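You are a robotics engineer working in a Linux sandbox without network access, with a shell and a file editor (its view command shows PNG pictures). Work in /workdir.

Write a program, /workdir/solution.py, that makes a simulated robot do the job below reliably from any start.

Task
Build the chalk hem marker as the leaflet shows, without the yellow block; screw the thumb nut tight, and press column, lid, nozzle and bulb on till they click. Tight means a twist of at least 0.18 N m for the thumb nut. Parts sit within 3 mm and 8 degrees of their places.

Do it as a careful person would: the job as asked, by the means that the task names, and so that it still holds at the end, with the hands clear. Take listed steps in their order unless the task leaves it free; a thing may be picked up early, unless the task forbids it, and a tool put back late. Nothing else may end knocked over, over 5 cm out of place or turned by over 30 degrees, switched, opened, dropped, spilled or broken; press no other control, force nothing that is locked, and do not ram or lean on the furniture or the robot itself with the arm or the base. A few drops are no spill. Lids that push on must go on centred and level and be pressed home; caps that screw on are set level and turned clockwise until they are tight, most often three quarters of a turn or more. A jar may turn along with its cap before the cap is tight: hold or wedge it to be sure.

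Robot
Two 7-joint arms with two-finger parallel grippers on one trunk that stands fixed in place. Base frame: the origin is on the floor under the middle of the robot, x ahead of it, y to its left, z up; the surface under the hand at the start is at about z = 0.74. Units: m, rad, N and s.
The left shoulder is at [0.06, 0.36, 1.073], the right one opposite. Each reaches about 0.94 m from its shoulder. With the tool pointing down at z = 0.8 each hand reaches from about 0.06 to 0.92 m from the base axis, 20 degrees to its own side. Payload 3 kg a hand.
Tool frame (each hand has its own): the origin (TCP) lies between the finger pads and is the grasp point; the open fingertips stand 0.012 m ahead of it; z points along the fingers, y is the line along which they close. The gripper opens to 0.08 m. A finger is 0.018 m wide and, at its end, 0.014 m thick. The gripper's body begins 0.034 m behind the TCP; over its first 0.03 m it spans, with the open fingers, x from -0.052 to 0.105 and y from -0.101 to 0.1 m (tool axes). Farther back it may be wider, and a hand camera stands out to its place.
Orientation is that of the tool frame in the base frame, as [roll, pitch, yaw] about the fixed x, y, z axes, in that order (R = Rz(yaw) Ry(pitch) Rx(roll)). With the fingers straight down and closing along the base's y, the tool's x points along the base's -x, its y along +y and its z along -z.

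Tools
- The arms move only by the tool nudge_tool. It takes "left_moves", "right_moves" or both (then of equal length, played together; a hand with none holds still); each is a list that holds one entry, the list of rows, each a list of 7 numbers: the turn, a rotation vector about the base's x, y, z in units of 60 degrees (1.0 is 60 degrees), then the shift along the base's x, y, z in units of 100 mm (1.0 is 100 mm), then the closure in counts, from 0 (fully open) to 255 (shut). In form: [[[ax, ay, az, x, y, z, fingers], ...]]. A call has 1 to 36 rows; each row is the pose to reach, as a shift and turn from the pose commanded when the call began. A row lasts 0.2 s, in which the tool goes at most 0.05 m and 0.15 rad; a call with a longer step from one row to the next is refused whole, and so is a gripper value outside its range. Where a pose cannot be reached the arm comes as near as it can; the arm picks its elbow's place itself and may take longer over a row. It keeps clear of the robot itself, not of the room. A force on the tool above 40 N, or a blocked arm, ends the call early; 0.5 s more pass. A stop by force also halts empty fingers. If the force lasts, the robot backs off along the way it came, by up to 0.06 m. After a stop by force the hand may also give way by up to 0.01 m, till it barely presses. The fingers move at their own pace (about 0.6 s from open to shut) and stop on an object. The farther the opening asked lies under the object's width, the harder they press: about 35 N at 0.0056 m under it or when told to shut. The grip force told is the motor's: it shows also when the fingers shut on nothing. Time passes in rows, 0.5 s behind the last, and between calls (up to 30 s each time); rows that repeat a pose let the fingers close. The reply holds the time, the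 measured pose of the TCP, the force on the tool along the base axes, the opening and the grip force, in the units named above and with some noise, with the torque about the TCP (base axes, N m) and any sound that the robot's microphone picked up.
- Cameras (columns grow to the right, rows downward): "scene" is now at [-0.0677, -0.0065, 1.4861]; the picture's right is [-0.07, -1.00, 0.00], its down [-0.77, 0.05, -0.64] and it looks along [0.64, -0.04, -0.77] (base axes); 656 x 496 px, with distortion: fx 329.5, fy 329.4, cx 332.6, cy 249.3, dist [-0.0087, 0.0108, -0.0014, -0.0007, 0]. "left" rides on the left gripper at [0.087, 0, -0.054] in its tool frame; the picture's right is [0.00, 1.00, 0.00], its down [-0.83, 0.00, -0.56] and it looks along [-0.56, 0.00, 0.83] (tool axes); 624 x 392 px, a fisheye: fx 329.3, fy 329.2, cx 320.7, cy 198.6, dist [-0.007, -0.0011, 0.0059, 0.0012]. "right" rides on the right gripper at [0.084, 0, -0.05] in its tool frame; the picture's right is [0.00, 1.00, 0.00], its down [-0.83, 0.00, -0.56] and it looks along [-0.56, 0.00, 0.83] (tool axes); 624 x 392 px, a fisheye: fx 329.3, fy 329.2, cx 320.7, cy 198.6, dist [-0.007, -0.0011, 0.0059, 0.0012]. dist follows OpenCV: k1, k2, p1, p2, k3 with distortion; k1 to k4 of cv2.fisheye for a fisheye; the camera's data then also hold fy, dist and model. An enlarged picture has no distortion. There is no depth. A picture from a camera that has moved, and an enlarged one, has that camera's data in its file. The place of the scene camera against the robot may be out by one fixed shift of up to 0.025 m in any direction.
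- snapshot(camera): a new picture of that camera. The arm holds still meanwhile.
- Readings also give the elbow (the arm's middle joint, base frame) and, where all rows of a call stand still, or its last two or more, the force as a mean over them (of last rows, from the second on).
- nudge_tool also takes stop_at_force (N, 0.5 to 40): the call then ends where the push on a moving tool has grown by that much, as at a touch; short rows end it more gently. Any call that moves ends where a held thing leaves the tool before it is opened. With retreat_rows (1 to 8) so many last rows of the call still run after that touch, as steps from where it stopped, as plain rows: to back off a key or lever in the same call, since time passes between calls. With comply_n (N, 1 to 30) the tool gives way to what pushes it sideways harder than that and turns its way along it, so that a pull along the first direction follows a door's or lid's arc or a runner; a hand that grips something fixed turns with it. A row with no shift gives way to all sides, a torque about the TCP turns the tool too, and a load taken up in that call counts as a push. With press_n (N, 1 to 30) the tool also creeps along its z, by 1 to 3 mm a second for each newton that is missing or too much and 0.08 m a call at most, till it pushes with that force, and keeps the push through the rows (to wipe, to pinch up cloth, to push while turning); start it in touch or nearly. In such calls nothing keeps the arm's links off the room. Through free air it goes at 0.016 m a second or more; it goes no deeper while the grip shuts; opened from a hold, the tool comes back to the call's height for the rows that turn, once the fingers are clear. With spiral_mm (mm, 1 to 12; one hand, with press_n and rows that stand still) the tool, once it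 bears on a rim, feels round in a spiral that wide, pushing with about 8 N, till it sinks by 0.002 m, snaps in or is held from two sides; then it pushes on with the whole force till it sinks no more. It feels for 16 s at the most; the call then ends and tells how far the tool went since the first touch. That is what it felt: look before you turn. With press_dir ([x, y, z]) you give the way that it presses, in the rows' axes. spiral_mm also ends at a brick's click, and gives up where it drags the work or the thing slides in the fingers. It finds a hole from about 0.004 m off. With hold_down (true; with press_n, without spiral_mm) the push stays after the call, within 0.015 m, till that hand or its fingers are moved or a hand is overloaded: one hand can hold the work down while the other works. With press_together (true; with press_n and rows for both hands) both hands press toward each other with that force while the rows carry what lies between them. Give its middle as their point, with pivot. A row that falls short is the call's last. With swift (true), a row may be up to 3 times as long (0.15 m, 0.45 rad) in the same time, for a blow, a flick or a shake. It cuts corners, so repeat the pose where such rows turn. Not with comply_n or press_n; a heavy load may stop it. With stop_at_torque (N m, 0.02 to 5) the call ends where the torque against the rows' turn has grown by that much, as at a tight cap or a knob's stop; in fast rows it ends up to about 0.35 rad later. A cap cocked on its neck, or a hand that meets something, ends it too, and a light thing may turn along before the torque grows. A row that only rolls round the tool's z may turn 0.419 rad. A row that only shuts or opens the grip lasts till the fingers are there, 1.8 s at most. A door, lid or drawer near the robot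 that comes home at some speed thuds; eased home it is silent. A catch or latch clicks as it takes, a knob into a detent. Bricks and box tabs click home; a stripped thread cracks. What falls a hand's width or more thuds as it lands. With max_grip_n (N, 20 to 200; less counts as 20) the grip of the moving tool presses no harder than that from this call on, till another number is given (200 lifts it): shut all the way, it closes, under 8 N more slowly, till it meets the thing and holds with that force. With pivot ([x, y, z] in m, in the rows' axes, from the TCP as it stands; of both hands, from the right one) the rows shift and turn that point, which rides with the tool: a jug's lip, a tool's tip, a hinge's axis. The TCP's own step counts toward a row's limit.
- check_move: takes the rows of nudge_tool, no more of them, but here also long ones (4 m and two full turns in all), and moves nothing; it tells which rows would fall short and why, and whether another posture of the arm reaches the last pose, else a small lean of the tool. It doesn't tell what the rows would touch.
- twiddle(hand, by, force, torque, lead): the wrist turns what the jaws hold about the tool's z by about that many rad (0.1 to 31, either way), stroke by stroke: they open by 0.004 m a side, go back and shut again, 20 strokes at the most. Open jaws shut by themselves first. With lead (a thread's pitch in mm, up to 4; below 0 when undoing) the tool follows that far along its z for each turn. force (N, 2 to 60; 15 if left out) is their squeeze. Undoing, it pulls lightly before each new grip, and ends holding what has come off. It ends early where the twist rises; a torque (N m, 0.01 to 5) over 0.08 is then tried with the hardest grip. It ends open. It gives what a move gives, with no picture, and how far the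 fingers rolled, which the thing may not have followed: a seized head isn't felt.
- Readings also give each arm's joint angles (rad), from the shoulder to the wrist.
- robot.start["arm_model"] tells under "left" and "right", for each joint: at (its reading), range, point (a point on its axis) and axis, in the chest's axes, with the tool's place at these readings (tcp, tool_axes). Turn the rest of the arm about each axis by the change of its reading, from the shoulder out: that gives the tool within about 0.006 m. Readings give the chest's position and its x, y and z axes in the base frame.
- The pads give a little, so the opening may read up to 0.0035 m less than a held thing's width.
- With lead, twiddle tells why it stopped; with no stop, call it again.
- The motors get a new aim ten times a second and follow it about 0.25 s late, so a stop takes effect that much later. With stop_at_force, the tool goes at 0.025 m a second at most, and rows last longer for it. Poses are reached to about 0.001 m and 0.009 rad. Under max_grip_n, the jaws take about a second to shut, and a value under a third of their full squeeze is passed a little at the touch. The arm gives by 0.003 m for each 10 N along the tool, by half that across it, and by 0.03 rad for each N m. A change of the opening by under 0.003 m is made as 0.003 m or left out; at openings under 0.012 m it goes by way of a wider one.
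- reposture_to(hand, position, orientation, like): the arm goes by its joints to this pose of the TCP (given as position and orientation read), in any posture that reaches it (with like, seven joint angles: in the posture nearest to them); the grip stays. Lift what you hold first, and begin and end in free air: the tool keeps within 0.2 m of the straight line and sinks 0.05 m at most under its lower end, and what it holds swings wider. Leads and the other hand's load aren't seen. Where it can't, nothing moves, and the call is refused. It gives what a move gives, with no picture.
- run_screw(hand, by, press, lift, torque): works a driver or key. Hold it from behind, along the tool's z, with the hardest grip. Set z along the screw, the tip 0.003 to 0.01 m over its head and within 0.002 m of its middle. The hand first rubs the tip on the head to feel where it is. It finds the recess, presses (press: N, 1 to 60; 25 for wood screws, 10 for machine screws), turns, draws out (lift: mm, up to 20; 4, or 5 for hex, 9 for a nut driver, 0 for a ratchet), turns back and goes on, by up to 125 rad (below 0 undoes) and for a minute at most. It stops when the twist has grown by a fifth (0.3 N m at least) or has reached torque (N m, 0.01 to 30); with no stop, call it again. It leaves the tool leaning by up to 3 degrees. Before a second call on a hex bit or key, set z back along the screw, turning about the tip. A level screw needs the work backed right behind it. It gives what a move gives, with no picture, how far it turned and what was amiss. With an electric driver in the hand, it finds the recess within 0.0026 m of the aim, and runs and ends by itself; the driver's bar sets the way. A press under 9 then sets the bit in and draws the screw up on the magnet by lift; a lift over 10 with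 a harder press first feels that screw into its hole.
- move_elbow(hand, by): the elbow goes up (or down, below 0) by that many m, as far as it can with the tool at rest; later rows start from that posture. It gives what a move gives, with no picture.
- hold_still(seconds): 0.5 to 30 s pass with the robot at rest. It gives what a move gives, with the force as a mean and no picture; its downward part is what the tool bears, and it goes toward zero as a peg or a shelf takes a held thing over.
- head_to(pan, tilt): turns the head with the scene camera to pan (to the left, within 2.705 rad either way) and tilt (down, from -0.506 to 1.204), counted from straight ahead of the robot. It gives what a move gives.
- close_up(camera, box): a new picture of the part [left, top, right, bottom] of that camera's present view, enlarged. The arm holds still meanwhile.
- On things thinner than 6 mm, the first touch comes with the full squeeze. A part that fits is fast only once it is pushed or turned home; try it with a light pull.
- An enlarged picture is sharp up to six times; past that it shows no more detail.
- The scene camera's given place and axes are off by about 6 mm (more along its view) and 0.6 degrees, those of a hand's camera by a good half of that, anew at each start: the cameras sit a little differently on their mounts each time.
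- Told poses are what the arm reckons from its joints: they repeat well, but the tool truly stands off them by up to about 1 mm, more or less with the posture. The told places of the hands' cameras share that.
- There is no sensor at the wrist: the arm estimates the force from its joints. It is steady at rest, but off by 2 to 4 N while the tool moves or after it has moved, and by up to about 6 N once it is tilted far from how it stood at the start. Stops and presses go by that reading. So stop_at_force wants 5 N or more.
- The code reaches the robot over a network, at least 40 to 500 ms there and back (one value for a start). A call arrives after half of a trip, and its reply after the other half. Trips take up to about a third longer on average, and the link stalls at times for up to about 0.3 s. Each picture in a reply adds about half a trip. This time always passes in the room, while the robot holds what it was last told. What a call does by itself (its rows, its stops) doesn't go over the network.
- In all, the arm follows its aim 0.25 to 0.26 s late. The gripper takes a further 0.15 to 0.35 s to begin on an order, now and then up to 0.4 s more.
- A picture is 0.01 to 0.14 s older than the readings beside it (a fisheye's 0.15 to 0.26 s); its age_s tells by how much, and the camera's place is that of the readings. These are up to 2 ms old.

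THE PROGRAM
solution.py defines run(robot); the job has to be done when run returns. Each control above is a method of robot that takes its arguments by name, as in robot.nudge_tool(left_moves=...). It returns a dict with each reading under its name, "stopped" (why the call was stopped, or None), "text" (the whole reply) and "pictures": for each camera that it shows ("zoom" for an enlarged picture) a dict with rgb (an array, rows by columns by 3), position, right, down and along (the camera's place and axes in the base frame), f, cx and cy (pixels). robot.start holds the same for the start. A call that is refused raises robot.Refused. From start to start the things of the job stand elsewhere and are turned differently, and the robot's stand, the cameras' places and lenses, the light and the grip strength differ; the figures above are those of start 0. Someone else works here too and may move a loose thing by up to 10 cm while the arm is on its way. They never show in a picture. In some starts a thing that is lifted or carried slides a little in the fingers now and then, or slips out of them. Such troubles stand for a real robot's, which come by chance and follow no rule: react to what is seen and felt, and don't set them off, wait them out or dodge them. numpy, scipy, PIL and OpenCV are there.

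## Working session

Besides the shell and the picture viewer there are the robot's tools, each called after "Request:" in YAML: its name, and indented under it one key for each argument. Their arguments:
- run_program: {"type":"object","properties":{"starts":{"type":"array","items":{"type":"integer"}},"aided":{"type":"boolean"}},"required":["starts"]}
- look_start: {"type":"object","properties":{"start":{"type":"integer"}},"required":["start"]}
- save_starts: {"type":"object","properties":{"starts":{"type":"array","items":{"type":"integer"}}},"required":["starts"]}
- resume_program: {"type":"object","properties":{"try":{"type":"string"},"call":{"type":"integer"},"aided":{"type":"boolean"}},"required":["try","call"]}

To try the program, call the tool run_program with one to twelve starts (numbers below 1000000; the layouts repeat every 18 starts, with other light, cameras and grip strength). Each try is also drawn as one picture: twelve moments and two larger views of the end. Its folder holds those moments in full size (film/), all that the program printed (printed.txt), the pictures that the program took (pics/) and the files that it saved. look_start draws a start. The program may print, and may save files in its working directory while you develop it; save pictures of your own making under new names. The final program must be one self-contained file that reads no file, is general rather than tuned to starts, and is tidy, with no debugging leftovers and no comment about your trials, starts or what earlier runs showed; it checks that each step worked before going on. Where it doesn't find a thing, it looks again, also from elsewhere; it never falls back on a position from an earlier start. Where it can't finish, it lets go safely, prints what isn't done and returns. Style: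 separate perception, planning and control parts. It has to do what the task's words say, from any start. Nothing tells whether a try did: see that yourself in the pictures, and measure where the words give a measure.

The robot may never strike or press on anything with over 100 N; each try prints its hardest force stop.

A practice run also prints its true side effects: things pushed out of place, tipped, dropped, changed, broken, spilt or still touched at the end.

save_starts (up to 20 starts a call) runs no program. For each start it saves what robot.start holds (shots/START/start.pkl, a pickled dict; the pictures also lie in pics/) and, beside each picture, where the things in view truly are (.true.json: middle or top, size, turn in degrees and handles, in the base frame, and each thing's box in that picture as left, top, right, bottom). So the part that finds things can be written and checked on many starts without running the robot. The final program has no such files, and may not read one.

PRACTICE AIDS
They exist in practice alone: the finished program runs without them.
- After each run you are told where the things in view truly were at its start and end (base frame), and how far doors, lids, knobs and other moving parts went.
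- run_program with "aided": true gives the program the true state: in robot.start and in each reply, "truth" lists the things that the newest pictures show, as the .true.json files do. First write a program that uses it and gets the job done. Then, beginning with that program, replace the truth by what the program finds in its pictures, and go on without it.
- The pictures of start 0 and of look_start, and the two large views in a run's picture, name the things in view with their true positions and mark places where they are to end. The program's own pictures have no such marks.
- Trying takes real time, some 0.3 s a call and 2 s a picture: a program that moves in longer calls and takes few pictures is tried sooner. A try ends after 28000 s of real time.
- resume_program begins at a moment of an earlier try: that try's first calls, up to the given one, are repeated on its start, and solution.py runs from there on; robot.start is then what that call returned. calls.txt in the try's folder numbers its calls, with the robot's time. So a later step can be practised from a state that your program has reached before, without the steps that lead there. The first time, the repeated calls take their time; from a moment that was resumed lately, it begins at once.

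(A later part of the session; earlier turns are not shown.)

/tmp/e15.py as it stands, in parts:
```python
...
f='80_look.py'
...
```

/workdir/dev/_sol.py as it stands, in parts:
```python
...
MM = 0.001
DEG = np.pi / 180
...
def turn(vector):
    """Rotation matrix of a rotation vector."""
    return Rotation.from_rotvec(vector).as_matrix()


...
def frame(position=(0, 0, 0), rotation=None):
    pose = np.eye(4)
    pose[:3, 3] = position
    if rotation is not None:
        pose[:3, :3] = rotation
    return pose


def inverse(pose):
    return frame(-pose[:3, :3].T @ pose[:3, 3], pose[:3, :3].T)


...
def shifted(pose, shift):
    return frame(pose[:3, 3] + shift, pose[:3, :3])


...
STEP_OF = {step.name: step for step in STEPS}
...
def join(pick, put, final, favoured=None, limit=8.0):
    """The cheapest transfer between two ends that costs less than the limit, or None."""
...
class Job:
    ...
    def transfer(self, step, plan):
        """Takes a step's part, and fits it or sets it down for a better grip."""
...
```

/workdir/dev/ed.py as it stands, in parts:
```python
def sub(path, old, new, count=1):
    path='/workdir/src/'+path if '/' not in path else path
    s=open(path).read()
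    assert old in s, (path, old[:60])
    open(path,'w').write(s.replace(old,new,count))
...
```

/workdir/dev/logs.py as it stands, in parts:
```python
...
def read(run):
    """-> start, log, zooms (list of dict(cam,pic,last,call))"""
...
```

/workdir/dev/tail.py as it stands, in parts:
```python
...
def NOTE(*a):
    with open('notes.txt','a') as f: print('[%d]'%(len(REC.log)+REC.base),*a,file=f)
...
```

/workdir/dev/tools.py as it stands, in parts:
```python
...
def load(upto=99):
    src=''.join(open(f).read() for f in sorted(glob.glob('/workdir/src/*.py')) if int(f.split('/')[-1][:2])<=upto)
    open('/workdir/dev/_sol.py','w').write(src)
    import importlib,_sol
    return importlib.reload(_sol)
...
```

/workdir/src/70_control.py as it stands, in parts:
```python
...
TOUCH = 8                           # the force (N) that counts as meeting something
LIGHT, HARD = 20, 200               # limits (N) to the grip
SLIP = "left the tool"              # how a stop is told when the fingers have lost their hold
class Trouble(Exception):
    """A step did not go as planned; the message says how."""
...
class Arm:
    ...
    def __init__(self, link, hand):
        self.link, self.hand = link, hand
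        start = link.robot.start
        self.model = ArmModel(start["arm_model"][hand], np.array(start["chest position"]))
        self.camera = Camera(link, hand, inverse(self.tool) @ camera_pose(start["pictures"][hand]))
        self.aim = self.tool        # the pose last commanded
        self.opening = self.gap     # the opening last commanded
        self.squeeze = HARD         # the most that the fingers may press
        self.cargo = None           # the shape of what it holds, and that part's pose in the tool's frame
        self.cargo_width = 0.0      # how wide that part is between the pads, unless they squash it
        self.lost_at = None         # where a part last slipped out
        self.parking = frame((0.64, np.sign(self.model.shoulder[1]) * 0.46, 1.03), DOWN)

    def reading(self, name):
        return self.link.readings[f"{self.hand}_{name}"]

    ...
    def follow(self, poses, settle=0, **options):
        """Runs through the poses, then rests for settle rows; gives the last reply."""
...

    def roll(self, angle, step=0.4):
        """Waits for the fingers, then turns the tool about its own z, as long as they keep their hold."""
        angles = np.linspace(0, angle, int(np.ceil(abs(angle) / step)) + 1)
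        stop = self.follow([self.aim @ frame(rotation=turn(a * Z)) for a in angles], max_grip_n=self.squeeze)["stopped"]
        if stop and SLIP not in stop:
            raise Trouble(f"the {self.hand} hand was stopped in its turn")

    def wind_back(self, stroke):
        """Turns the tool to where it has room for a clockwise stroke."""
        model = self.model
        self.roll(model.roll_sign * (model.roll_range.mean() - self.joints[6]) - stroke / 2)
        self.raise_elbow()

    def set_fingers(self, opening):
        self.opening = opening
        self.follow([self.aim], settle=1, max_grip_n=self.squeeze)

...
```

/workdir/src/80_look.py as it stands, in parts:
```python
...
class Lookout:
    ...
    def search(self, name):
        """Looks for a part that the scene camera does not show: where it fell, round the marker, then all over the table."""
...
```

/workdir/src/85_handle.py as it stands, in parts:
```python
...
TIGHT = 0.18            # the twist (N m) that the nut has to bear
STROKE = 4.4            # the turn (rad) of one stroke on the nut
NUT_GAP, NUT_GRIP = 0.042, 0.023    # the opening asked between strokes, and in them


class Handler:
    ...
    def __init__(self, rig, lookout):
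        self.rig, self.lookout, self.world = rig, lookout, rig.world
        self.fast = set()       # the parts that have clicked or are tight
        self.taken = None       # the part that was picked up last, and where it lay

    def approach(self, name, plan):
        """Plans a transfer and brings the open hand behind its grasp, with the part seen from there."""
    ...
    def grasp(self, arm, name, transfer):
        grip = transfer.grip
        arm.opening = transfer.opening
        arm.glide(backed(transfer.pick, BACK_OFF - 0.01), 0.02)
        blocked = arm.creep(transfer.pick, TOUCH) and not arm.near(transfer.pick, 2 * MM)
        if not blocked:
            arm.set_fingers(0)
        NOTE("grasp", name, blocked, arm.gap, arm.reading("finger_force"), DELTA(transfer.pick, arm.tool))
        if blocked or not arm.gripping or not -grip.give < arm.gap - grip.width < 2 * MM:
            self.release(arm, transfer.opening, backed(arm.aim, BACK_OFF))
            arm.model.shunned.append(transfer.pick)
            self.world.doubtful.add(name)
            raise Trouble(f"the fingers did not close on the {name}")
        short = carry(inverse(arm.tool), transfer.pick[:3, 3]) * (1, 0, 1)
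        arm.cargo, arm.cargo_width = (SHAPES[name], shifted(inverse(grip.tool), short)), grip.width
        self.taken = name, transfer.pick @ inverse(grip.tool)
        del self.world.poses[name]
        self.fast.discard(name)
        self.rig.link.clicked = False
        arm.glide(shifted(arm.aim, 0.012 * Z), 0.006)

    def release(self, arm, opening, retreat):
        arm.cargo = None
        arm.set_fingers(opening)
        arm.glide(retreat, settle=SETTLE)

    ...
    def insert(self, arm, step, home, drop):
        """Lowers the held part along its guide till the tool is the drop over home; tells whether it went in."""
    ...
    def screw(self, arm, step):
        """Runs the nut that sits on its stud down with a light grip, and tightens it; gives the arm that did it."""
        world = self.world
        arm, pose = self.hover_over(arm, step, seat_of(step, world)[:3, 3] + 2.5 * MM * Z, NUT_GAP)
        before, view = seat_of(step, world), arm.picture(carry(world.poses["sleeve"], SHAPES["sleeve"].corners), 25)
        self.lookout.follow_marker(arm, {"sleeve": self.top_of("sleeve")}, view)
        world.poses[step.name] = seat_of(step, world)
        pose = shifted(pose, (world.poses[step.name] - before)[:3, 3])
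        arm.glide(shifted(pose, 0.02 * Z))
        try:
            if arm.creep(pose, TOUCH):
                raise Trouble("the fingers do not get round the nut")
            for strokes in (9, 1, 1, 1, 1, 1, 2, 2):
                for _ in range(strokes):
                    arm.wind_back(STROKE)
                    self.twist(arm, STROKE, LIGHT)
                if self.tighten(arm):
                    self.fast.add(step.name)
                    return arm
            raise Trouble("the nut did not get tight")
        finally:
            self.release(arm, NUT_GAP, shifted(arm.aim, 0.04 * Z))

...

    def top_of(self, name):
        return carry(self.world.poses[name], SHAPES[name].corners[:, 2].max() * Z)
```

```bash
cd /workdir; sed -n 1,451p src/35_find.py
```

```text
# =============================================================================
# Perception: finding things
# =============================================================================

def mosaic(views):
    """One View of all that the first one shows, with the detail of the others (same camera pose)."""
    whole = copy.copy(views[0])
    scale = np.mean([view.f for view in views[1:]]) / whole.f
    whole.f, whole.centre, whole.size = whole.f * scale, whole.centre * scale, (whole.size * scale).astype(int)
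    total, weights = 0, 0
    for k, view in enumerate(views):
        zoom = whole.f / view.f
        warp = np.c_[np.eye(2) * zoom, whole.centre - view.centre * zoom]
        inner = np.zeros(view.image.shape[:2], np.uint8)
        inner[2:-2, 2:-2] = 1
        weight = np.minimum(cv2.distanceTransform(inner, cv2.DIST_L1, 3), 20)
        weight = cv2.warpAffine(weight, warp, tuple(whole.size))[..., None] if k else 0.02
        total = total + weight * cv2.warpAffine(view.image, warp, tuple(whole.size), borderMode=cv2.BORDER_REPLICATE)
        weights = weights + weight
    whole.image = total / weights
    return whole


def without_lines(view, width):
    """The view without light lines thinner than so many pixels, such as the board's grid."""
    plain = copy.copy(view)
    plain.image = cv2.morphologyEx(view.image, cv2.MORPH_OPEN, np.ones((width, width)))
    return plain


def peaks_of(image, side, count, least=0.0):
    """Rows and columns of the highest pixels that are the highest in a square round them."""
    peaks = np.argwhere((image == cv2.dilate(image, np.ones((side, side)))) & (image > least))
    return peaks[np.argsort(-image[tuple(peaks.T)])][:count]


def find_board(view):
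    """The work board, by the sharp step from dark to light on all its four sides. Gives its Fit."""
    cell, yaws = 0.005, np.arange(-24, 25, 2) * DEG
    xs, ys = np.arange(0.1, 1.25, cell), np.arange(-0.85, 0.85, cell)
    grid = np.stack(np.broadcast_arrays(xs[:, None], ys, BOARD_TOP), -1)
    slope = np.array(np.gradient(np.log(view.sample(view.project(grid)).mean(2) + 1)))
    steepness = np.hypot(*slope)
    steps = slope * steepness / (steepness ** 2 + 0.03 ** 2)
    offsets = np.stack(np.meshgrid(*[np.arange(-95, 96) * cell] * 2, indexing="ij"), -1)
    responses = np.ones((len(yaws), len(xs), len(ys)))
    for response, axes in zip(responses, turn(-yaws[:, None] * Z)[:, :2, :2]):
        for k, sign in itertools.product((0, 1), (1, -1)):
            beyond = (sign * offsets @ axes[k] - BOARD_HALF[k]) / (0.007 + 0.04 * BOARD_HALF[k])
            side = np.exp(-beyond ** 2) * (np.abs(offsets @ axes[1 - k]) < BOARD_HALF[1 - k])
            outward = np.tensordot(sign * axes[k], steps, 1)
            response *= cv2.filter2D(outward, -1, side / side.sum(), borderType=cv2.BORDER_CONSTANT).clip(0)
    poses = [frame(grid[row, column], turn(yaws[responses[:, row, column].argmax()] * Z))
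             for row, column in peaks_of(responses.max(0), 9, 8)]
    return max((fit_board(view, pose) for pose in poses), key=lambda fit: fit.support)


def fit_board(view, pose):
    """Fits the board near a pose, whose distance from the camera may be well off."""
    view.grey = board_grey(view, World(pose))
    view = without_lines(view, 7)
    slack = [0.02] * 3 + [0.6 * DEG, 0.6 * DEG, 3 * DEG]
    ray = unit(view.camera[:3, 3] - pose[:3, 3])
    fits = [fit_pose(BOARD, shifted(pose, rise * ray), [view], slack, reach=0.015, prior=pose)
            for rise in (-0.025, 0, 0.025)]
    return max(fits, key=lambda fit: fit.support)


def board_grey(view, world):
    """The board's colour in a view, as a white balance for its camera."""
    spots = carry(world.board, [(x, y, 0) for x in np.linspace(-0.15, 0.15, 31) for y in np.linspace(-0.39, 0.39, 79)])
    pixels = view.project(spots)
    seen = view.inside(pixels) & ~hidden(view.camera[:3, 3], spots, world.bodies() + view.hand_bodies)
    return np.median(view.sample(pixels[seen][None])[0], 0) if seen.sum() > 30 else view.grey


def find_leaflet(view, world):
    """The leaflet's pose, by its print and then by the lines between its panels."""
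    light = view.image.mean(2)
    ink = np.minimum(cv2.morphologyEx(light, cv2.MORPH_BLACKHAT, np.ones((9, 9))) / light.clip(20), 0.15) / 0.15

    def best_pose(around, xs, ys, yaws, blur, inked, blank):
        soft, found = cv2.GaussianBlur(ink, (0, 0), blur), []
        shifts = np.array([(x, y, 0) for x in xs for y in ys])
        for rotation in turn(yaws[:, None] * DEG * Z):
            probes = carry(around, shifts[:, None] + carry(LEAFLET_SHEET, inked + blank) @ rotation.T)
            pixels = view.project(probes).astype(np.float32)
            seen = cv2.remap(soft, pixels[..., 0], pixels[..., 1], cv2.INTER_LINEAR)
            scores = seen[:, :len(inked)].mean(1) - seen[:, len(inked):].mean(1)
            found.append((scores.max(), around @ frame(shifts[scores.argmax()], rotation)))
        return max(found, key=lambda entry: entry[0])[1]

    def lines(off):
        return [(0, y + off, z) for y in LEAFLET_COLUMNS for z in np.linspace(0.02, 0.27, 14)] \
            + [(0, y, z + off) for z in LEAFLET_ROWS for y in np.linspace(-0.195, 0.195, 22)]

    inside = [(0, y, z) for y in np.linspace(-0.2, 0.2, 16) for z in np.linspace(0.015, 0.29, 10)]
    around = [(0, y, z) for y in (-0.225, 0.225) for z in np.linspace(0.05, 0.29, 10)] \
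        + [(0, y, 0.32) for y in np.linspace(-0.2, 0.2, 10)]
    pose = best_pose(shifted(world.board, -BOARD_THICKNESS * Z), np.arange(0.15, 0.42, 0.01),
                     np.arange(-0.3, 0.3, 0.01), np.arange(-28, 29, 4), 6, inside, around)
    steps = np.arange(-30, 31, 2) * MM
    return best_pose(pose, steps, steps, np.arange(-8, 8.1, 0.7), 1.2, lines(0), lines(5 * MM) + lines(-5 * MM))


@functools.lru_cache(None)
def attitudes(name):
    """The rotations in which a part can rest on a level top, in steps of yaw; upright ones first."""
    shape, symmetry = SHAPES[name], SYMMETRY[name]
    hull = ConvexHull(shape.corners)
    planes = hull.equations
    depth = -(planes[:, :3] @ shape.points.mean(0) + planes[:, 3])
    feet = shape.points.mean(0) + depth[:, None] * planes[:, :3]
    stable = np.flatnonzero((feet @ planes[:, :3].T + planes[:, 3]).max(1) < 1e-7)
    downs = [-Z]
    for down in planes[stable[np.argsort(depth[stable])], :3]:
        alike = spins(symmetry)[:, :3, :3] @ down
        if name in TWO_WAY_UP:
            alike = np.r_[alike, alike * (1, 1, -1)]
        if (alike @ np.array(downs).T).max() < np.cos(14 * DEG):
            downs.append(down)
    count = 4 * int(np.clip(shape.radius / (4 * MM), 5, 9))
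    rotations = []
    for down in downs:
        lay = turn(np.pi * X) if down[2] > 0.999 else swing(down, -Z)
        yaws = np.arange(count) * 2 * np.pi / count
        if abs(down[2]) > 0.999:
            yaws = yaws[:max(count // symmetry, 1)]
        rotations += [turn(yaw * Z) @ lay for yaw in yaws]
    return rotations


@dataclass
class Sighting:
    name: str
    pose: np.ndarray
    score: float
    worth: float    # the score with a bonus for explaining more of the picture

    @property
    def middle(self):
        return carry(self.pose, SHAPES[self.name].middle)


def rate(name, pose, view, others=()):
    """How well a picture bears out a part at a pose, from 0 to 1: by its edges, and by its colours."""
    shape = SHAPES[name]
    size = view.pixel_size(carry(pose, shape.middle))
    matches = Matches(shape, pose, view, others, max(3.0, 0.6 * MM / size))
    eye = view.camera[:3, 3]
    pick = np.flatnonzero((np.sum(shape.point_normals * unit(carry(inverse(pose), eye) - shape.points), 1) > 0.2)
                          & (shape.point_colours > 0))
    pick = pick[::len(pick) // 150 + 1]
    points = carry(pose, shape.points[pick] + 0.3 * MM * shape.point_normals[pick])
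    pixels = view.project(points)
    seen = view.inside(pixels) & ~hidden(eye, points, [(shape, pose), *others, *view.hand_bodies])
    if matches.count < 15 or seen.sum() < 0.15 * len(pick):
        return 0.0
    inside = view.sample(pixels[seen][None]) / view.grey
    fill = colour_likeness(inside)[0, np.arange(seen.sum()), shape.point_colours[pick[seen]]].mean()
    line = matches.line
    beside = line.pixels + line.normals * max(2.5, 1.5 * MM / size)
    beside_points = eye + view.rays(beside) * (size * view.f + 0.25)
    free = line.rim & ~hidden(eye, beside_points, [(shape, pose), *others, *view.hand_bodies])
    spill = 0.0
    if free.any() and MAIN_COLOUR[name] != "cream":
        outside = view.sample(beside[free][None]) / view.grey
        no_shadow = ramp(outside.max(2) / np.median(inside.max(2)).clip(0.05), 1.6, 1.2) if MAIN_COLOUR[name] == "black" else 1
        spill = np.mean(colour_likeness(outside)[..., COLOURS.index(MAIN_COLOUR[name])] * no_shadow)
    return float(matches.support(pose, max(1.0, 0.2 * MM / size)).mean() * np.sqrt(fill) * (1 - spill))


EDGE_WAYS = 8       # the directions that the coarse search tells apart


def edge_maps(image):
    """For each direction, how much each pixel lies on an edge across it; and each pixel's steepest slope."""
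    dx, dy = (cv2.Sobel(image, -1, k, 1 - k, scale=0.125) for k in (1, 0))
    angles = np.linspace(0, np.pi, EDGE_WAYS, endpoint=False, dtype=np.float32)
    slopes = [np.linalg.norm(dx * np.cos(angle) + dy * np.sin(angle), axis=2) for angle in angles]
    strongest = np.max(slopes, 0)
    weight = strongest / (strongest + 0.04) * (strongest > 0.012)
    return [cv2.GaussianBlur((slope / (strongest + 1e-6)) ** 4 * weight, (0, 0), 0.9) for slope in slopes], strongest


class Finder:
    """Looks for loose parts in one view: colour suggests places, templates poses, and fits decide."""

    CELL = 1.2 * MM     # the size of a pixel in the coarse search
    SLIDE = 14          # how many of them a template slides each way

    def __init__(self, view, world, focus):
        self.view, self.world = view, world
        self.known = world.screens()
        self.zoom = min(view.pixel_size(focus) / self.CELL, 1.0)
        image = cv2.resize(view.image, None, fx=self.zoom, fy=self.zoom, interpolation=cv2.INTER_AREA)
        self.open, self.rim = self._open_ground(image.shape[:2])
        edges, strongest = edge_maps(cv2.morphologyEx(image, cv2.MORPH_OPEN, np.ones((3, 3))) / view.grey)
        self.maps = np.concatenate([edges, colour_likeness(image / view.grey).transpose(2, 0, 1)])
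        self.busy = cv2.dilate(((strongest > 0.04) & self.open).astype(np.uint8), np.ones((7, 7)))

    def _open_ground(self, size):
        """The pixels that show the table or a deck and nothing else that is known, and those of the board's rim."""
        mask = np.zeros(size, np.uint8)
        rows, columns = np.indices(mask.shape)
        ground = carry(inverse(self.world.board),
                       self.view.at_height(np.dstack([columns, rows]) / self.zoom, self.world.board[2, 3]))
        mask[(ground[..., 0] > -0.195) & (ground[..., 0] < 0.5) & (np.abs(ground[..., 1]) < 0.56)] = 1
        decks = [name for name in DECKS if "carriage" in self.world.poses]
        for shape, pose in self.world.bodies(decks) + self.view.hand_bodies:
            corners = carry(pose, shape.triangles)
            ahead = (carry(inverse(self.view.camera), corners)[..., 2] > 0.01).all(1)
            for triangle in (self.view.project(corners[ahead]) * self.zoom).round().astype(np.int32):
                cv2.fillConvexPoly(mask, triangle, 0)
        rim = np.abs((np.abs(ground[..., :2]) - BOARD_HALF).max(-1) - 0.002) < 0.006
        return cv2.erode(mask, np.ones((5, 5))) > 0, cv2.dilate(rim.astype(np.uint8), np.ones((3, 3))) > 0

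    def seeds(self, name, count):
        """Pixels about which the part's colour gathers."""
        shape, colour = SHAPES[name], COLOURS.index(MAIN_COLOUR[name])
        like = self.maps[EDGE_WAYS + colour] * self.open
        if MAIN_COLOUR[name] == "cream":
            like = like * self.busy * ~self.rim
        like = cv2.morphologyEx(like, cv2.MORPH_OPEN, np.ones((3, 3)))
        spread = np.clip(0.4 * shape.radius / self.CELL, 4, 14)
        mass = cv2.GaussianBlur(like, (0, 0), spread)
        return peaks_of(mass, 2 * int(2.2 * spread) + 1, count, 0.1)[:, ::-1] / self.zoom

    def guesses(self, name, pixel):
        """Resting poses that put the part's colour at a pixel; at the board's edge also tipped over it."""
        shape, world = SHAPES[name], self.world
        tinted = shape.points[shape.point_colours == COLOURS.index(MAIN_COLOUR[name])].mean(0)
        for rotation in attitudes(name):
            height = (rotation @ tinted)[2] - (shape.corners @ rotation[2]).min()
            spot = self.view.at_height(pixel, world.board[2, 3] + height)
            tips = [np.eye(3)]
            if abs(world.off_board(spot)) < 0.7 * shape.radius + 5 * MM:
                local = carry(inverse(world.board), spot)[:2]
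                axis = (np.abs(local) - BOARD_HALF).argmax()
                hinge = np.cross(Z, world.board[:3, axis] * np.sign(local[axis]))
                most = np.arcsin(min(BOARD_THICKNESS / shape.radius, 0.5))
                tips += [turn(angle * hinge) for angle in np.arange(most, 6 * DEG, -14 * DEG)]
            for tip in tips:
                yield frame(spot - tip @ rotation @ tinted, tip @ rotation)
            for top, half in world.decks():
                spot = self.view.at_height(pixel, top[2, 3] + height)
                if np.all(np.abs(carry(inverse(top), spot)[:2]) < half):
                    yield frame(spot - rotation @ tinted, rotation)

    def grounded(self, name, pose):
        """The pose moved along the line of sight to where the part rests best, and how well it does."""
        ray = carry(pose, SHAPES[name].middle) - self.view.camera[:3, 3]
        lowest = carry(pose, SHAPES[name].corners)[:, 2].min() - self.world.board[2, 3]
        levels = np.r_[0, np.linspace(-BOARD_THICKNESS, 0, 4)[:-1],
                       [top[2, 3] - self.world.board[2, 3] for top, _ in self.world.decks()]]
        poses = [shifted(pose, (level - lowest) * ray / min(ray[2], -0.02)) for level in levels]
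        poises = poise(name, poses, self.world)
        best = (poises - 0.5 * np.abs(levels - lowest)).argmax()
        return poses[best], poises[best]

    def on_ray(self, pose, point, pixel):
        """The pose slid level till one of its points shows at a pixel."""
        now = carry(pose, point)
        return shifted(pose, self.view.at_height(pixel, now[2]) - now)

    def slid(self, name, pose, slide):
        """The best score of the part's template near a pose, and the pose where it has it."""
        shape, view = SHAPES[name], self.view
        line = outline(shape, pose, view, count=45)
        front = (shape.point_normals @ unit(carry(inverse(pose), view.camera[:3, 3])) > 0.2) & (shape.point_colours > 0)
        pick = np.flatnonzero(front)[::front.sum() // 30 + 1]
        if len(line.pixels) < 12:
            return 0.0, pose
        ways = np.round(np.arctan2(line.normals[:, 1], line.normals[:, 0]) * EDGE_WAYS / np.pi).astype(int)
        channels = np.r_[ways % EDGE_WAYS, EDGE_WAYS + shape.point_colours[pick]]
        pixels = np.r_[line.pixels, view.project(carry(pose, shape.points[pick]))]
        columns, rows = ((pixels + 0.5) * self.zoom - 0.5).round().astype(int).T
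        shifts = np.arange(-slide, slide + 1)
        values = self.maps[channels[:, None, None], np.clip(rows[:, None] + shifts, 0, self.maps.shape[1] - 1)[..., None],
                           np.clip(columns[:, None] + shifts, 0, self.maps.shape[2] - 1)[:, None]]
        weights = np.where(line.rim, 1.0, 0.5)
        scores = np.tensordot(weights / weights.sum(), values[:len(weights)], 1) * (0.2 + values[len(weights):].mean(0))
        row, column = np.unravel_index(scores.argmax(), scores.shape)
        pixel = view.project(carry(pose, shape.middle)) + shifts[[column, row]] / self.zoom
        return scores[row, column], self.on_ray(pose, shape.middle, pixel)

    def sighting(self, name, pixel):
        """The best Sighting of a part near a pixel."""
        shape, ranked = SHAPES[name], []
        slide = self.SLIDE + int(0.2 * shape.radius / self.CELL)
        for pose in self.guesses(name, pixel):
            score, pose = self.slid(name, pose, slide)
            ranked.append((score * usual(name, pose), pose))
        ranked = sorted(ranked, key=lambda entry: -entry[0])[:30]
        ranked = [(score, *self.grounded(name, pose)) for score, pose in ranked]
        ranked.sort(key=lambda entry: -entry[0] * entry[2])
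        tried, found = [], []
        for score, pose, _ in ranked:
            if len(tried) == 6 or (tried and score < 0.6 * ranked[0][0]):
                break
            if sum(angle_between(pose[:3, 2], other[:3, 2]) < 35 * DEG for other in tried) < (3 if found else 1):
                tried.append(pose)
                found.append(self.fitted(name, pose))
        return max(found, key=lambda sighting: sighting.worth)

    def fitted(self, name, pose):
        pose = fit_resting(name, pose, [self.view], self.world)
        score = rate(name, pose, self.view, self.known) * usual(name, pose) * poise(name, [pose], self.world)[0]
        return Sighting(name, pose, score, score * outline(SHAPES[name], pose, self.view, self.known).length ** 0.2)

    def again(self, name, pose):
        """The Sighting of a part that is thought to be near a pose."""
        return self.fitted(name, self.slid(name, pose, 8)[1])

    def search(self, names):
        """The best Sightings of the parts, no two in one place."""
        found = []
        for name in names:
            rivals = sum(MAIN_COLOUR[name] == MAIN_COLOUR[other] for other in SYMMETRY if other not in self.world.poses)
            found += [self.sighting(name, pixel) for pixel in self.seeds(name, rivals + 2)]
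        chosen = {}
        for sighting in sorted(found, key=lambda s: -s.score):
            if sighting.name not in chosen and sighting.score > SIGHTED and not any(
                    overlap(sighting, other) for other in chosen.values()):
                chosen[sighting.name] = sighting
        return chosen


SIGHTED, SURE = 0.35, 0.65      # scores from which a part counts as seen, and as seen well


def find_parts(view, world, names, focus):
    """Adds those of the parts that a view shows to the world: the large ones first, as they hide others."""
    sightings = {}
    large = [[name] for name in ("base", "column", "carriage") if name in names]
    for group in large + [[name for name in names if [name] not in large]]:
        for name, sighting in (Finder(view, world, focus).search(group) if group else {}).items():
            world.poses[name], sightings[name] = sighting.pose, sighting
            inside = world.off_board(sighting.middle) < -SHAPES[name].radius
            plain = inside and sighting.score > SURE and sighting.pose[2, 2] > 0.99 and lying_flat(name, sighting.pose, world) is not None
            (world.doubtful.discard if plain else world.doubtful.add)(name)
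    return sightings


def locate(name, view, world):
    """The Sighting of a part in a view of its last known place, or None."""
    finder = Finder(view, world.without([name]), world.middle(name))
    best = finder.again(name, world.poses[name])
    for other in finder.search([name]).values():
        if other.worth > best.worth * (1 if name in world.doubtful else 1.15):
            best = other
    return best if best.score > SIGHTED else None


def fit_freely(name, pose, view, world):
    """The Sighting of a part near a pose, with no thought of how it rests."""
    others = world.screens([name])
    fits = [fit_pose(SHAPES[name], pose, [view], [5 * MM] * 3 + [10 * DEG] * 3, others, reach) for reach in (2 * MM, 6 * MM)]
    score, pose = max(((rate(name, fit.pose, view, others), fit.pose) for fit in fits), key=lambda entry: entry[0])
    return Sighting(name, pose, score, score)


@functools.lru_cache(None)
def lookalikes(name):
    """Quarter turns of a part, in its own frame, after which it fills much the same room though it lies otherwise."""
    shape, found = SHAPES[name], [np.eye(4)]
    tree = cKDTree(shape.points)
    for rotation in Rotation.create_group("O").as_matrix():
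        motion = turned(np.eye(4), rotation, shape.points.mean(0))
        if np.mean(tree.query(carry(motion, shape.points))[0] < 5 * MM) > 0.75 \
                and all(apart(name, motion, other) > 3 * MM for other in found):
            found.append(motion)
    return found


def fit_in_both(name, guesses, views, world):
    """The Sightings of a part in two views, from the guess or its lookalike that suits both best."""
    def pair_from(pose):
        return [fit_freely(name, pose, view, world) for view in views]

    def merit(pair):
        return sum(sighting.score for sighting in pair)

    best = max(map(pair_from, guesses), key=merit)
    if merit(best) < 1.6:
        start = max(best, key=lambda sighting: sighting.score).pose
        rivals = [pair_from(start @ motion) for motion in lookalikes(name)]
        rivals = [pair_from(max(pair, key=lambda sighting: sighting.score).pose) for pair in rivals]
        best = max([best] + rivals, key=lambda pair: merit(pair) + 0.1 * (pair is best))
    return best


def at_depth_of(pose, known, point, view):
    """A fitted pose, moved along the line of sight till one of its points is as far off as in a known pose.

    A picture tells depth only by size, and that far less well than the place across it.
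    """
    ray = unit(carry(pose, point) - view.camera[:3, 3])
    return shifted(pose, ray * (ray @ (carry(known, point) - carry(pose, point))))


def anchored(pose, known, point, view, sideways=0.16):
    """Like at_depth_of, where the height is known; the known place counts by the weight sideways."""
    ray, miss = unit(carry(pose, point) - view.camera[:3, 3]), carry(known, point) - carry(pose, point)
    weighted = ray * (sideways, sideways, 1)
    step = ray * (weighted @ miss) / (weighted @ ray + 0.1)
    return shifted(pose, np.r_[step[:2], miss[2]])


def settled(name, pose):
    """The pose tipped into the nearest attitude in which the part can rest on a level top."""
    ups = np.array([rotation[2] for rotation in attitudes(name)]) @ spins(SYMMETRY[name])[:, :3, :3]
    ups = np.concatenate([ups, ups * (1, 1, -1)] if name in TWO_WAY_UP else [ups]).reshape(-1, 3)
    up = ups[(ups @ pose[2, :3]).argmax()]
    return turned(pose, swing(pose[:3, :3] @ up, Z), carry(pose, SHAPES[name].middle))


def lying_flat(name, pose, world):
    """The pose in which a part lies flat on the board or on the table, if it is close to this one; else None."""
    shape = SHAPES[name]
    rest = world.rested(shape, settled(name, pose))
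    close = angle_between(rest[:3, 2], pose[:3, 2]) < 4 * DEG and abs((rest - pose)[2, 3]) < 3.5 * MM
    return rest if close and poise(name, [rest], world)[0] > 0.95 else None


def fit_held(shape, hold, view, others, wobble):
    """Fits a part between the fingers, where it may have slid or swung. Gives a Fit in the tool's frame.

    wobble is how far it may lean against the pads.
    """
    tool = view.tool
    slack = [2 * MM, 0.7 * MM, 1.5 * MM, wobble, 5 * DEG, wobble]
    down = -tool[2, :3] * (1, 0, 1)
    slips = [(down * drop + aside * X, swung) for drop in (0, 5, 10, 16, 22) for aside in (0, -5, 5)
             for swung in (0, -14, 14) if drop <= 5 or not aside]
    starts = sorted(((tool @ frame(slide * MM, turn(swung * DEG * Y)) @ hold, 0.005 * (np.linalg.norm(slide) + abs(swung)))
                     for slide, swung in slips), key=lambda start: start[1])
    best = fit_from_starts(shape, starts, view, slack, others, enough=0.72, axes=tool[:3, :3],
                           pivot=carry(inverse(hold), PAD_MIDDLE * Z))
    steady = at_depth_of(best.pose, tool @ hold, np.zeros(3), view)
    slid = np.linalg.norm((steady - best.pose)[:3, 3]) > 2 * MM
    return replace(best, pose=inverse(tool) @ (best.pose if slid else steady))


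def pushed(pose, view, steps):
    """Starts for fitting a thing that may have been pushed by some of these steps (mm) along the board."""
    ahead = unit(np.cross(Z, view.camera[:3, 0]))
    shifts = [sign * step * way for step in steps for way in (ahead, np.cross(Z, ahead)) for sign in (1, -1)]
    return [(shifted(pose, shift * MM), 0.01 * np.linalg.norm(shift)) for shift in [0 * Z] + shifts]
```

```bash
cd /workdir; cat > dev/t44.py <<'E'
import glob,re,sys
for r in sorted(glob.glob('runs/02[0-9]_*')+glob.glob('runs/019_*')):
    part=None; prev=''
    try: L=open(r+'/notes.txt').read().splitlines()
    except: continue
    for l in L:
        if '=====' in l: part=l.split('=====')[1].split(' t=')[0]
        if '] feel' in l:
            d=re.search(r'd(\S+) (\S+) (\S+)',l[l.index('feel')+4:]).groups()
            p=re.search(r' d(-?\d\S*) (\S+) (\S+)',prev).groups()
            why=re.search(r"hand\): (.{22})",l)
            print(r[5:8],r[14:],part[:7],'from',*p,'to',*d,why.group(1) if why else '-')
        prev=l
E
python3 dev/t44.py | column -c 200; grep -h "\] marker" runs/02[0-2]_*/notes.txt | awk '{print $3}' | sort | uniq -c | tr '\n' ' '
```

```text
      1 0.27       1 0.34       1 0.54       1 0.55       1 0.57       4 0.61       3 0.62       2 0.63       2 0.65       1 0.66       2 0.67       7 0.68       2 0.69       3 0.7       6 0.71       3 0.72       4 0.73       3 0.74       1 0.75       3 0.76       4 0.77       1 0.78       2 0.79       1 0.8       1 0.86       1 0.89       1 0.95       3 0.96       1 0.97 bash: column: command not found
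Traceback (most recent call last):
  File "/workdir/dev/t44.py", line 12, in <module>
    print(r[5:8],r[14:],part[:7],'from',*p,'to',*d,why.group(1) if why else '-')
    ~~~~~^^^^^^^^^^^^^^^^^^^^^^^^^^^^^^^^^^^^^^^^^^^^^^^^^^^^^^^^^^^^^^^^^^^^^^^
BrokenPipeError: [Errno 32] Broken pipe
```

```bash
cd /workdir; python3 dev/t44.py | awk '{printf "%s; ", $0} END {print ""}' | sed 's/it sank and bears agai/sank/g' | cut -c1-5000; grep "\] marker 0.27" runs/02[0-2]_*/notes.txt
```

```text
019 19  blue b from 0.3 -0.7 90.4 to -4.5 -2.9 42.3 sank; 019 19  sleeve from 0.4 -0.6 18.4 to 0.1 -1.4 0.3 sank; 019 19  nut from 0.3 0.2 13.5 to -2.2 -1.4 6.3 sank; 019 19  nozzle from -0.2 -0.2 5.2 to 1.0 1.4 4.4 sank; 019 19  bulb from -3.1 -2.8 8.2 to -3.1 -3.1 6.5 -; 019 19  bulb from -2.7 -3.1 5.4 to -2.8 -2.7 0.3 -; 019 20  blue b from -0.1 0.2 90.7 to -1.5 0.6 43.9 sank; 019 20  nut from 0.4 -0.1 13.8 to 0.1 1.5 6.6 sank; 019 20  nozzle from 0.2 0.2 5.4 to -0.4 -1.1 4.6 sank; 019 22  red bl from 0.3 0.1 62.3 to 1.1 1.2 28.0 sank; 019 22  nut from 0.1 0.5 12.7 to -0.2 0.9 6.1 sank; 019 22  nozzle from 0.2 -0.1 5.1 to -4.2 0.1 -0.6 sank; 019 22  bulb from 0.7 -0.1 9.5 to 0.0 4.8 1.0 -; 019 23  blue b from 0.7 -0.8 90.1 to 0.0 -1.8 43.2 sank; 019 23  carria from -0.2 -1.7 25.2 to 0.3 -2.6 -0.3 sank; 019 23  sleeve from -0.2 -0.3 19.7 to -1.5 -1.3 0.5 sank; 019 23  nut from 0.4 -0.1 12.6 to -1.2 -2.3 5.5 sank; 019 24  red bl from 0.1 0.5 63.3 to -0.4 0.0 29.7 sank; 019 24  sleeve from -0.8 0.1 19.7 to -0.9 0.4 1.5 sank; 019 25  nozzle from 0.5 0.0 10.0 to -1.2 -1.4 5.0 sank; 019 25  nozzle from -1.2 -1.4 5.3 to -1.9 -2.7 4.8 sank; 019 25  bulb from -0.2 0.7 8.9 to -3.4 -2.3 -0.3 sank; 019 26  column from 0.5 0.1 12.8 to 0.9 1.0 1.1 sank; 019 26  blue b from -1.1 0.5 62.5 to -3.2 0.7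 44.6 sank; 019 26  red bl from 0.3 0.2 63.4 to -0.5 1.0 26.1 sank; 019 26  carria from -0.1 0.3 48.6 to -1.1 0.6 0.2 sank; 019 26  sleeve from 0.2 0.2 18.9 to -1.3 1.2 0.3 sank; 019 26  nut from 0.3 0.5 13.0 to -0.9 1.0 5.8 sank; 019 26  jar from -0.5 -0.1 8.7 to -2.9 -0.7 0.4 sank; 019 26  nozzle from 0.2 -0.3 5.3 to -0.7 -1.3 4.8 sank; 019 28  blue b from 0.4 -1.2 91.0 to -0.3 -2.2 11.1 -; 019 28  sleeve from -0.3 -0.0 17.6 to -1.4 0.5 -1.1 sank; 019 28  nut from -0.2 -0.2 12.8 to -4.1 -4.7 5.2 sank; 019 28  nozzle from -0.4 -0.1 10.4 to -1.2 -0.5 0.3 sank; 019 28  bulb from 0.0 -0.3 10.4 to 0.6 -4.0 0.5 sank; 019 29  blue b from 0.1 -0.1 90.7 to 1.0 0.7 44.0 sank; 019 30  nozzle from 0.2 0.2 5.1 to -0.6 1.6 3.8 sank; 019 32  column from 0.5 -0.8 13.7 to -1.3 -1.8 1.0 sank; 019 32  blue b from 0.5 -0.3 91.1 to -1.9 -0.1 43.3 sank; 019 32  red bl from 0.1 -0.1 63.7 to -1.7 0.9 29.0 sank; 019 32  carria from 0.2 -0.3 50.1 to -4.4 0.5 0.7 sank; 019 33  column from 4.0 2.3 28.7 to 3.1 1.0 29.2 -; 019 33  column from 3.8 1.7 31.3 to 4.6 0.8 31.5 -; 019 33  column from 0.4 -0.1 6.2 to 1.4 0.2 5.2 -; 019 33  sleeve from -0.1 0.4 19.8 to 0.0 -1.7 2.4 sank; 019 33  bulb from 0.6 0.6 9.8 to 3.7 2.8 0.9 sank; 020 18  nozzle from -0.1 0.2 9.6 to -0.1 2.3 3.9 sank; 020 21  column from 0.9 -0.5 13.9 to -0.3 -3.4 1.0 sank; 020 21  red bl from -0.1 0.3 63.6 to -1.4 0.2 29.2 sank; 020 21  carria from -0.2 -0.3 49.2 to -1.0 0.8 1.2 sank; 020 21  nut from -0.0 -0.1 13.4 to -0.8 1.9 6.6 sank; 020 21  nozzle from -0.3 -0.2 5.5 to -0.5 -2.1 4.6 sank; 020 21  bulb from 0.3 0.3 14.1 to 1.6 2.3 5.3 sank; 020 21  bulb from 1.6 2.3 5.3 to 0.6 0.5 5.1 sank; 020 21  bulb from 0.2 0.1 12.3 to 2.3 -0.6 3.8 sank; 020 23  nut from -0.5 -0.1 13.0 to -0.9 -2.0 5.8 sank; 020 23  lid from -0.0 -0.0 6.5 to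 -0.3 0.1 -0.3 sank; 020 24  sleeve from -0.1 0.0 19.4 to -0.8 -0.4 1.0 sank; 020 24  nut from -0.2 -0.0 13.6 to -1.0 0.6 6.9 sank; 020 24  lid from 0.5 0.7 7.1 to -0.3 0.3 0.1 sank; 020 30  nut from 0.1 0.5 13.6 to 1.1 -1.2 6.3 sank; 020 30  nozzle from -0.4 -0.1 5.5 to -1.5 -2.0 4.3 sank; 020 30  bulb from 0.1 0.4 12.0 to 2.8 4.8 3.6 sank; 020 31  lid from 0.2 0.4 8.1 to 0.6 0.8 1.3 sank; 020 31  nozzle from -0.1 0.4 8.7 to -0.6 1.6 3.9 sank; 020 31  bulb from 0.8 0.2 11.1 to 1.8 1.0 2.4 sank; 020 32  column from -0.4 -0.2 12.5 to -0.3 0.6 1.0 sank; 020 32  blue b from -0.5 0.7 91.0 to -1.6 1.0 44.5 sank; 020 32  red bl from 0.1 0.1 63.9 to -1.5 1.0 29.3 sank; 020 32  nut from 0.0 -0.3 13.0 to -0.4 2.2 5.7 sank; 020 32  nozzle from 0.4 -0.4 5.1 to -2.0 -2.2 -1.6 sank; 020 32  bulb from 0.9 0.4 14.9 to -0.8 -4.2 6.1 sank; 020 32  bulb from -0.9 -4.0 6.0 to -1.6 -4.9 5.3 -; 020 32  bulb from 0.5 -0.1 9.9 to 0.3 -4.1 2.0 sank; 020 34  column from -0.0 -0.1 14.6 to 1.1 5.7 1.5 sank; 020 34  nozzle from -0.1 0.1 5.1 to -1.7 0.4 -0.7 sank; 020 34  bulb from 0.2 0.8 12.4 to -4.1 0.5 2.2 sank; 020 35  red bl from 0.2 0.3 62.9 to 0.1 1.2 28.8 sank; 020 35  sleeve from 0.7 0.2 17.9 to -1.9 0.5 1.0 sank; 020 35  jar from 0.4 -0.1 11.9 to 1.7 2.9 1.0 sank; 020 35  nozzle from -0.5 0.1 5.2 to 0.2 1.0 4.5 sank; 020 41  carria from 0.5 -0.2 48.5 to -1.4 -1.0 0.6 sank; 020 41  sleeve from -0.2 -0.4 16.2 to -1.7 -0.4 -2.5 sank; 020 42  blue b from 0.5 -0.4 89.0 to 0.7 -0.1 42.6 sank; 020 42  red bl from 0.4 0.6 62.3 to 1.2 0.8 25.1 sank; 020 42  nut from 0.3 -0.3 13.2 to 0.7 2.4 5.8 sank; 021 36  lid from -0.2 0.1 7.8 to 0.7 0.9 0.6 sank; 021 36  nozzle from -0.5 -0.0 5.5 to 0.1 1.7 4.5 sank; 021 36  bulb from -0.4 1.2 11.3 to 2.0 -0.6 3.2 sank; 021 37  carria from 0.5 -0.3 27.5 to 1.1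 -1.3 -0.5 sank; 021 38  nut from 0.3 0.3 14.1 to 1.9 -1.4 7.0 sank; 021 38  nozzle from 
runs/020_start31/notes.txt:[211] marker 0.27 165 d0.9 -0.1 0.0 r-0.0 -0.0 -1.9
```

```bash
cd /workdir; cat > dev/t45.py <<'E'
import pickle,glob,sys,re,numpy as np
out=[]
for r in sorted(glob.glob('runs/02[0-2]_*')+glob.glob('runs/019_*')):
    try: st,log=pickle.load(open(r+'/log.pkl','rb'))
    except: continue
    tot=0; last=None; z0=None
    for n,k,q in log:
        if not isinstance(q,dict) or not q.get('truth'): continue
        t={x['name']:x for x in q['truth']}
        if 'thumb nut' not in t or 'scale column' not in t: continue
        a,c=t['thumb nut'],t['scale column']
        on=np.hypot(a['centre'][0]-c['centre'][0],a['centre'][1]-c['centre'][1])<0.004 and 0.87<a['centre'][2]<0.889
        if not on: last=None; continue
        y=a['yaw']-c['yaw']
        if last is None: z0=a['centre'][2]
        else:
            d=(last-y+60)%360-60; tot+=d
        last=y
    if tot: out.append('%.1f(%.3f)'%(np.radians(tot),z0))
print(' '.join(out))
E
python3 dev/t45.py
```

```text
38.1(0.886) 38.2(0.886) 38.1(0.886) 38.1(0.886) 38.1(0.886) 38.2(0.886) 38.2(0.886) 38.1(0.886) 38.2(0.886) 38.2(0.886) 38.2(0.886) 38.2(0.886) 38.2(0.886) 38.1(0.886) 38.1(0.886) 38.2(0.886) 38.3(0.886) 38.1(0.886) 38.1(0.886) 38.2(0.886) 38.2(0.886) 38.1(0.886) 38.2(0.886) 38.1(0.886) 38.3(0.880) 38.2(0.886) 38.1(0.886) 38.3(0.886) 38.2(0.886) 38.0(0.888) 38.1(0.886) 38.2(0.886) 37.9(0.886) 38.1(0.886) 38.3(0.886) 38.1(0.886) 38.1(0.886) 38.3(0.886)
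```

```bash
cd /workdir; cat dev/ed.py; python3 - <<'E'
import sys; sys.path.insert(0,'dev')
from ed import *
f='src/85_handle.py'
sub(f,'''STROKE = 4.4            # the turn (rad) of one stroke on the nut
NUT_GAP, NUT_GRIP = 0.042, 0.023    # the opening asked between strokes, and in them
''','''STROKE, STROKES = 240 * DEG, 9      # so many strokes of this length run the nut down the six turns of its thread
NUT_GAP = 0.06          # the opening between two strokes
''')
sub(f,'''        self.taken = None       # the part that was picked up last, and where it lay
''','''        self.taken = None       # the part that was picked up last, and where it lay
        self.strokes = 0        # how many long strokes that part has had since
''')
sub(f,'''        self.taken = name, transfer.pick @ inverse(grip.tool)
''','''        self.taken, self.strokes = (name, transfer.pick @ inverse(grip.tool)), 0
''')
s=open(f).read()
a=s.index('            for strokes in (9, 1,'); b=s.index('    def top_of')
s=s[:a]+'''            while self.strokes < STROKES:
                self.take_nut(arm, LIGHT)
                self.strokes += 1
                arm.roll(STROKE)
                arm.set_fingers(NUT_GAP)
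            firm = 0
            for _ in range(20):
                firm = firm + 1 if self.tighten(arm) >= TIGHT else 0
                if firm == 2:
                    self.fast.add(step.name)
                    return arm
            raise Trouble("the nut did not get tight")
        finally:
            self.release(arm, NUT_GAP, shifted(arm.aim, 0.04 * Z))

    def take_nut(self, arm, squeeze):
        arm.wind_back(STROKE)
        arm.set_fingers(0, squeeze)
        if abs(arm.gap - STEP_OF["nut"].pinches[0].width * MM) > 2.5 * MM:
            raise Trouble("the nut is not between the fingers")

    def tighten(self, arm):
        """A short, slow stroke with a firm grip, in which the pads slip over one corner of a tight nut.

        Gives the most twist that the nut bore in it, counted from what the arm reads before and after.
        """
        self.take_nut(arm, FIRM)
        torques = [arm.reading("ft_torque")[2]]
        for _ in range(7):
            arm.roll(5 * DEG)
            torques.append(arm.reading("ft_torque")[2])
        NOTE("tighten", arm.gap, arm.reading("finger_force"), torques, self.rig.link.readings.get("heard"))
        arm.set_fingers(NUT_GAP)
        idle = np.linspace(torques[0], arm.reading("ft_torque")[2], len(torques))
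        NOTE("twist", round(np.convolve(torques - idle, np.ones(3) / 3, "valid").max(), 2))
        return np.convolve(torques - idle, np.ones(3) / 3, "valid").max()

'''+s[b:]
open(f,'w').write(s)
f='src/70_control.py'
sub(f,'''LIGHT, HARD = 20, 200               # limits (N) to the grip''','''LIGHT, FIRM, HARD = 20, 40, 200     # limits (N) to the grip''')
sub(f,'''        self.squeeze = HARD         # the most that the fingers may press
''','')
s=open(f).read()
a=s.index('    def roll(self'); b=s.index('    def wind_back')
s=s[:a]+'''    def roll(self, angle):
        """Turns the tool about its own z, as long as the fingers keep what hold they have."""
        angles = np.linspace(0, angle, int(abs(angle) / 0.4) + 2)[1:]
        stop = self.follow([self.aim @ frame(rotation=turn(a * Z)) for a in angles])["stopped"]
        if stop and SLIP not in stop:
            raise Trouble(f"the {self.hand} hand was stopped in its turn")

'''+s[b:]
open(f,'w').write(s)
sub(f,'''    def set_fingers(self, opening):
        self.opening = opening
        self.follow([self.aim], settle=1, max_grip_n=self.squeeze)''','''    def set_fingers(self, opening, squeeze=HARD):
        self.opening = opening
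        self.follow([self.aim], settle=1, max_grip_n=squeeze)''')
E
grep -n "squeeze\|NUT_GRIP" src/*.py; cat src/20_mesh.py | sed -n 1,75p
```

```text
def sub(path, old, new, count=1):
    path='/workdir/src/'+path if '/' not in path else path
    s=open(path).read()
    assert old in s, (path, old[:60])
    open(path,'w').write(s.replace(old,new,count))
def cut(path, a, b, new):
    path='/workdir/src/'+path if '/' not in path else path
    s=open(path).read()
    i=s.index(a); j=s.index(b,i) if b else len(s)
    open(path,'w').write(s[:i]+new+s[j:])
src/70_control.py:172:    def set_fingers(self, opening, squeeze=HARD):
src/70_control.py:174:        self.follow([self.aim], settle=1, max_grip_n=squeeze)
src/85_handle.py:219:    def take_nut(self, arm, squeeze):
src/85_handle.py:221:        arm.set_fingers(0, squeeze)
# =============================================================================
# Geometry: shapes
# =============================================================================

COLOURS = ("any", "red", "blue", "brass", "green", "black", "cream", "white", "wood", "grey")


def disc(radius, sides=32):
    angles = np.arange(sides) * 2 * np.pi / sides
    return radius * np.c_[np.cos(angles), np.sin(angles)]


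def oblong(half_x, half_y=None, corner=0.0):
    half_y = half_x if half_y is None else half_y
    signs = np.array([[1, 1], [-1, 1], [-1, -1], [1, -1]])
    if not corner:
        return signs * [half_x, half_y]
    arcs = disc(corner, 20)
    return np.array([sign * [half_x - corner, half_y - corner] + arcs[(5 * k + j) % 20]
                     for k, sign in enumerate(signs) for j in range(6)])


def loft(sections, colour, at=(0, 0), fillet=0.0, hollow=False):
    """A solid through (outline, height) sections, given from below, outside first.

    A hollow solid closes back onto its first section, any other gets two caps.
    colour is one name, or one for each band between sections.
    """
    rings = [np.c_[np.asarray(outline, float) + at, np.full(len(outline), z)]
             for outline, z in sections]
    colours = [colour] * (len(rings) - 1) if isinstance(colour, str) else list(colour)
    if hollow:
        rings, colours = rings + rings[:1], colours + colours[:1]
    else:
        caps = [np.tile(ring.mean(0), (len(ring), 1)) for ring in (rings[0], rings[-1])]
        rings, colours = caps[:1] + rings + caps[1:], colours[:1] + colours + colours[-1:]
    return np.array(rings) * MM, [COLOURS.index(c) for c in colours], fillet * MM


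def lathe(profile, colour, outline=disc, **options):
    """A loft whose sections are one outline at the (size, height) pairs of a profile."""
    return loft([(outline(size), z) for size, z in profile], colour, **options)


def prism(outline, bottom, top, colour, **options):
    return loft([(outline, bottom), (outline, top)], colour, **options)


class Shape:
    """A union of lofts, as triangles, as edges that a camera can see, and as surface points."""

    def __init__(self, *solids, spacing=2.5 * MM):
        triangles, colours, edges = [], [], []
        for rings, band_colours, fillet in solids:
            a, b = rings[:-1], np.roll(rings[:-1], -1, 1)
            d, c = rings[1:], np.roll(rings[1:], -1, 1)
            normal = unit(np.cross(c - a, d - b))
            colour = np.repeat(np.array(band_colours)[:, None], rings.shape[1], 1)
            for corners in ((a, b, c), (a, c, d)):
                triangles.append(np.stack(corners, 2).reshape(-1, 3, 3))
                colours.append(colour.ravel())
            for end, axis in ((b, 0), (d, 1)):
                pair = normal, np.roll(normal, 1, axis)
                tints = colour, np.roll(colour, 1, axis)
                convex = np.sum(((a + b + c + d) / 4 - a) * pair[1], -1) < 1e-9
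                edges.append(np.dstack([a, end, *pair, *tints, convex, fillet * convex]).reshape(-1, 16))
        triangles, colours, edges = map(np.concatenate, (triangles, colours, edges))
        area = np.cross(triangles[:, 1] - triangles[:, 0], triangles[:, 2] - triangles[:, 0]) / 2
        real = np.linalg.norm(area, axis=1) > 1e-12
        self.triangles, self.normals = triangles[real], unit(area[real])
        self._keep_edges(edges)
        self._spread_points(np.linalg.norm(area[real], axis=1), colours[real], spacing)
        self.corners = np.unique(self.triangles.reshape(-1, 3).round(7), axis=0)
        self.probes = np.r_[self.corners, self.points[::len(self.points) // 300 + 1]]
        self._measure()
```

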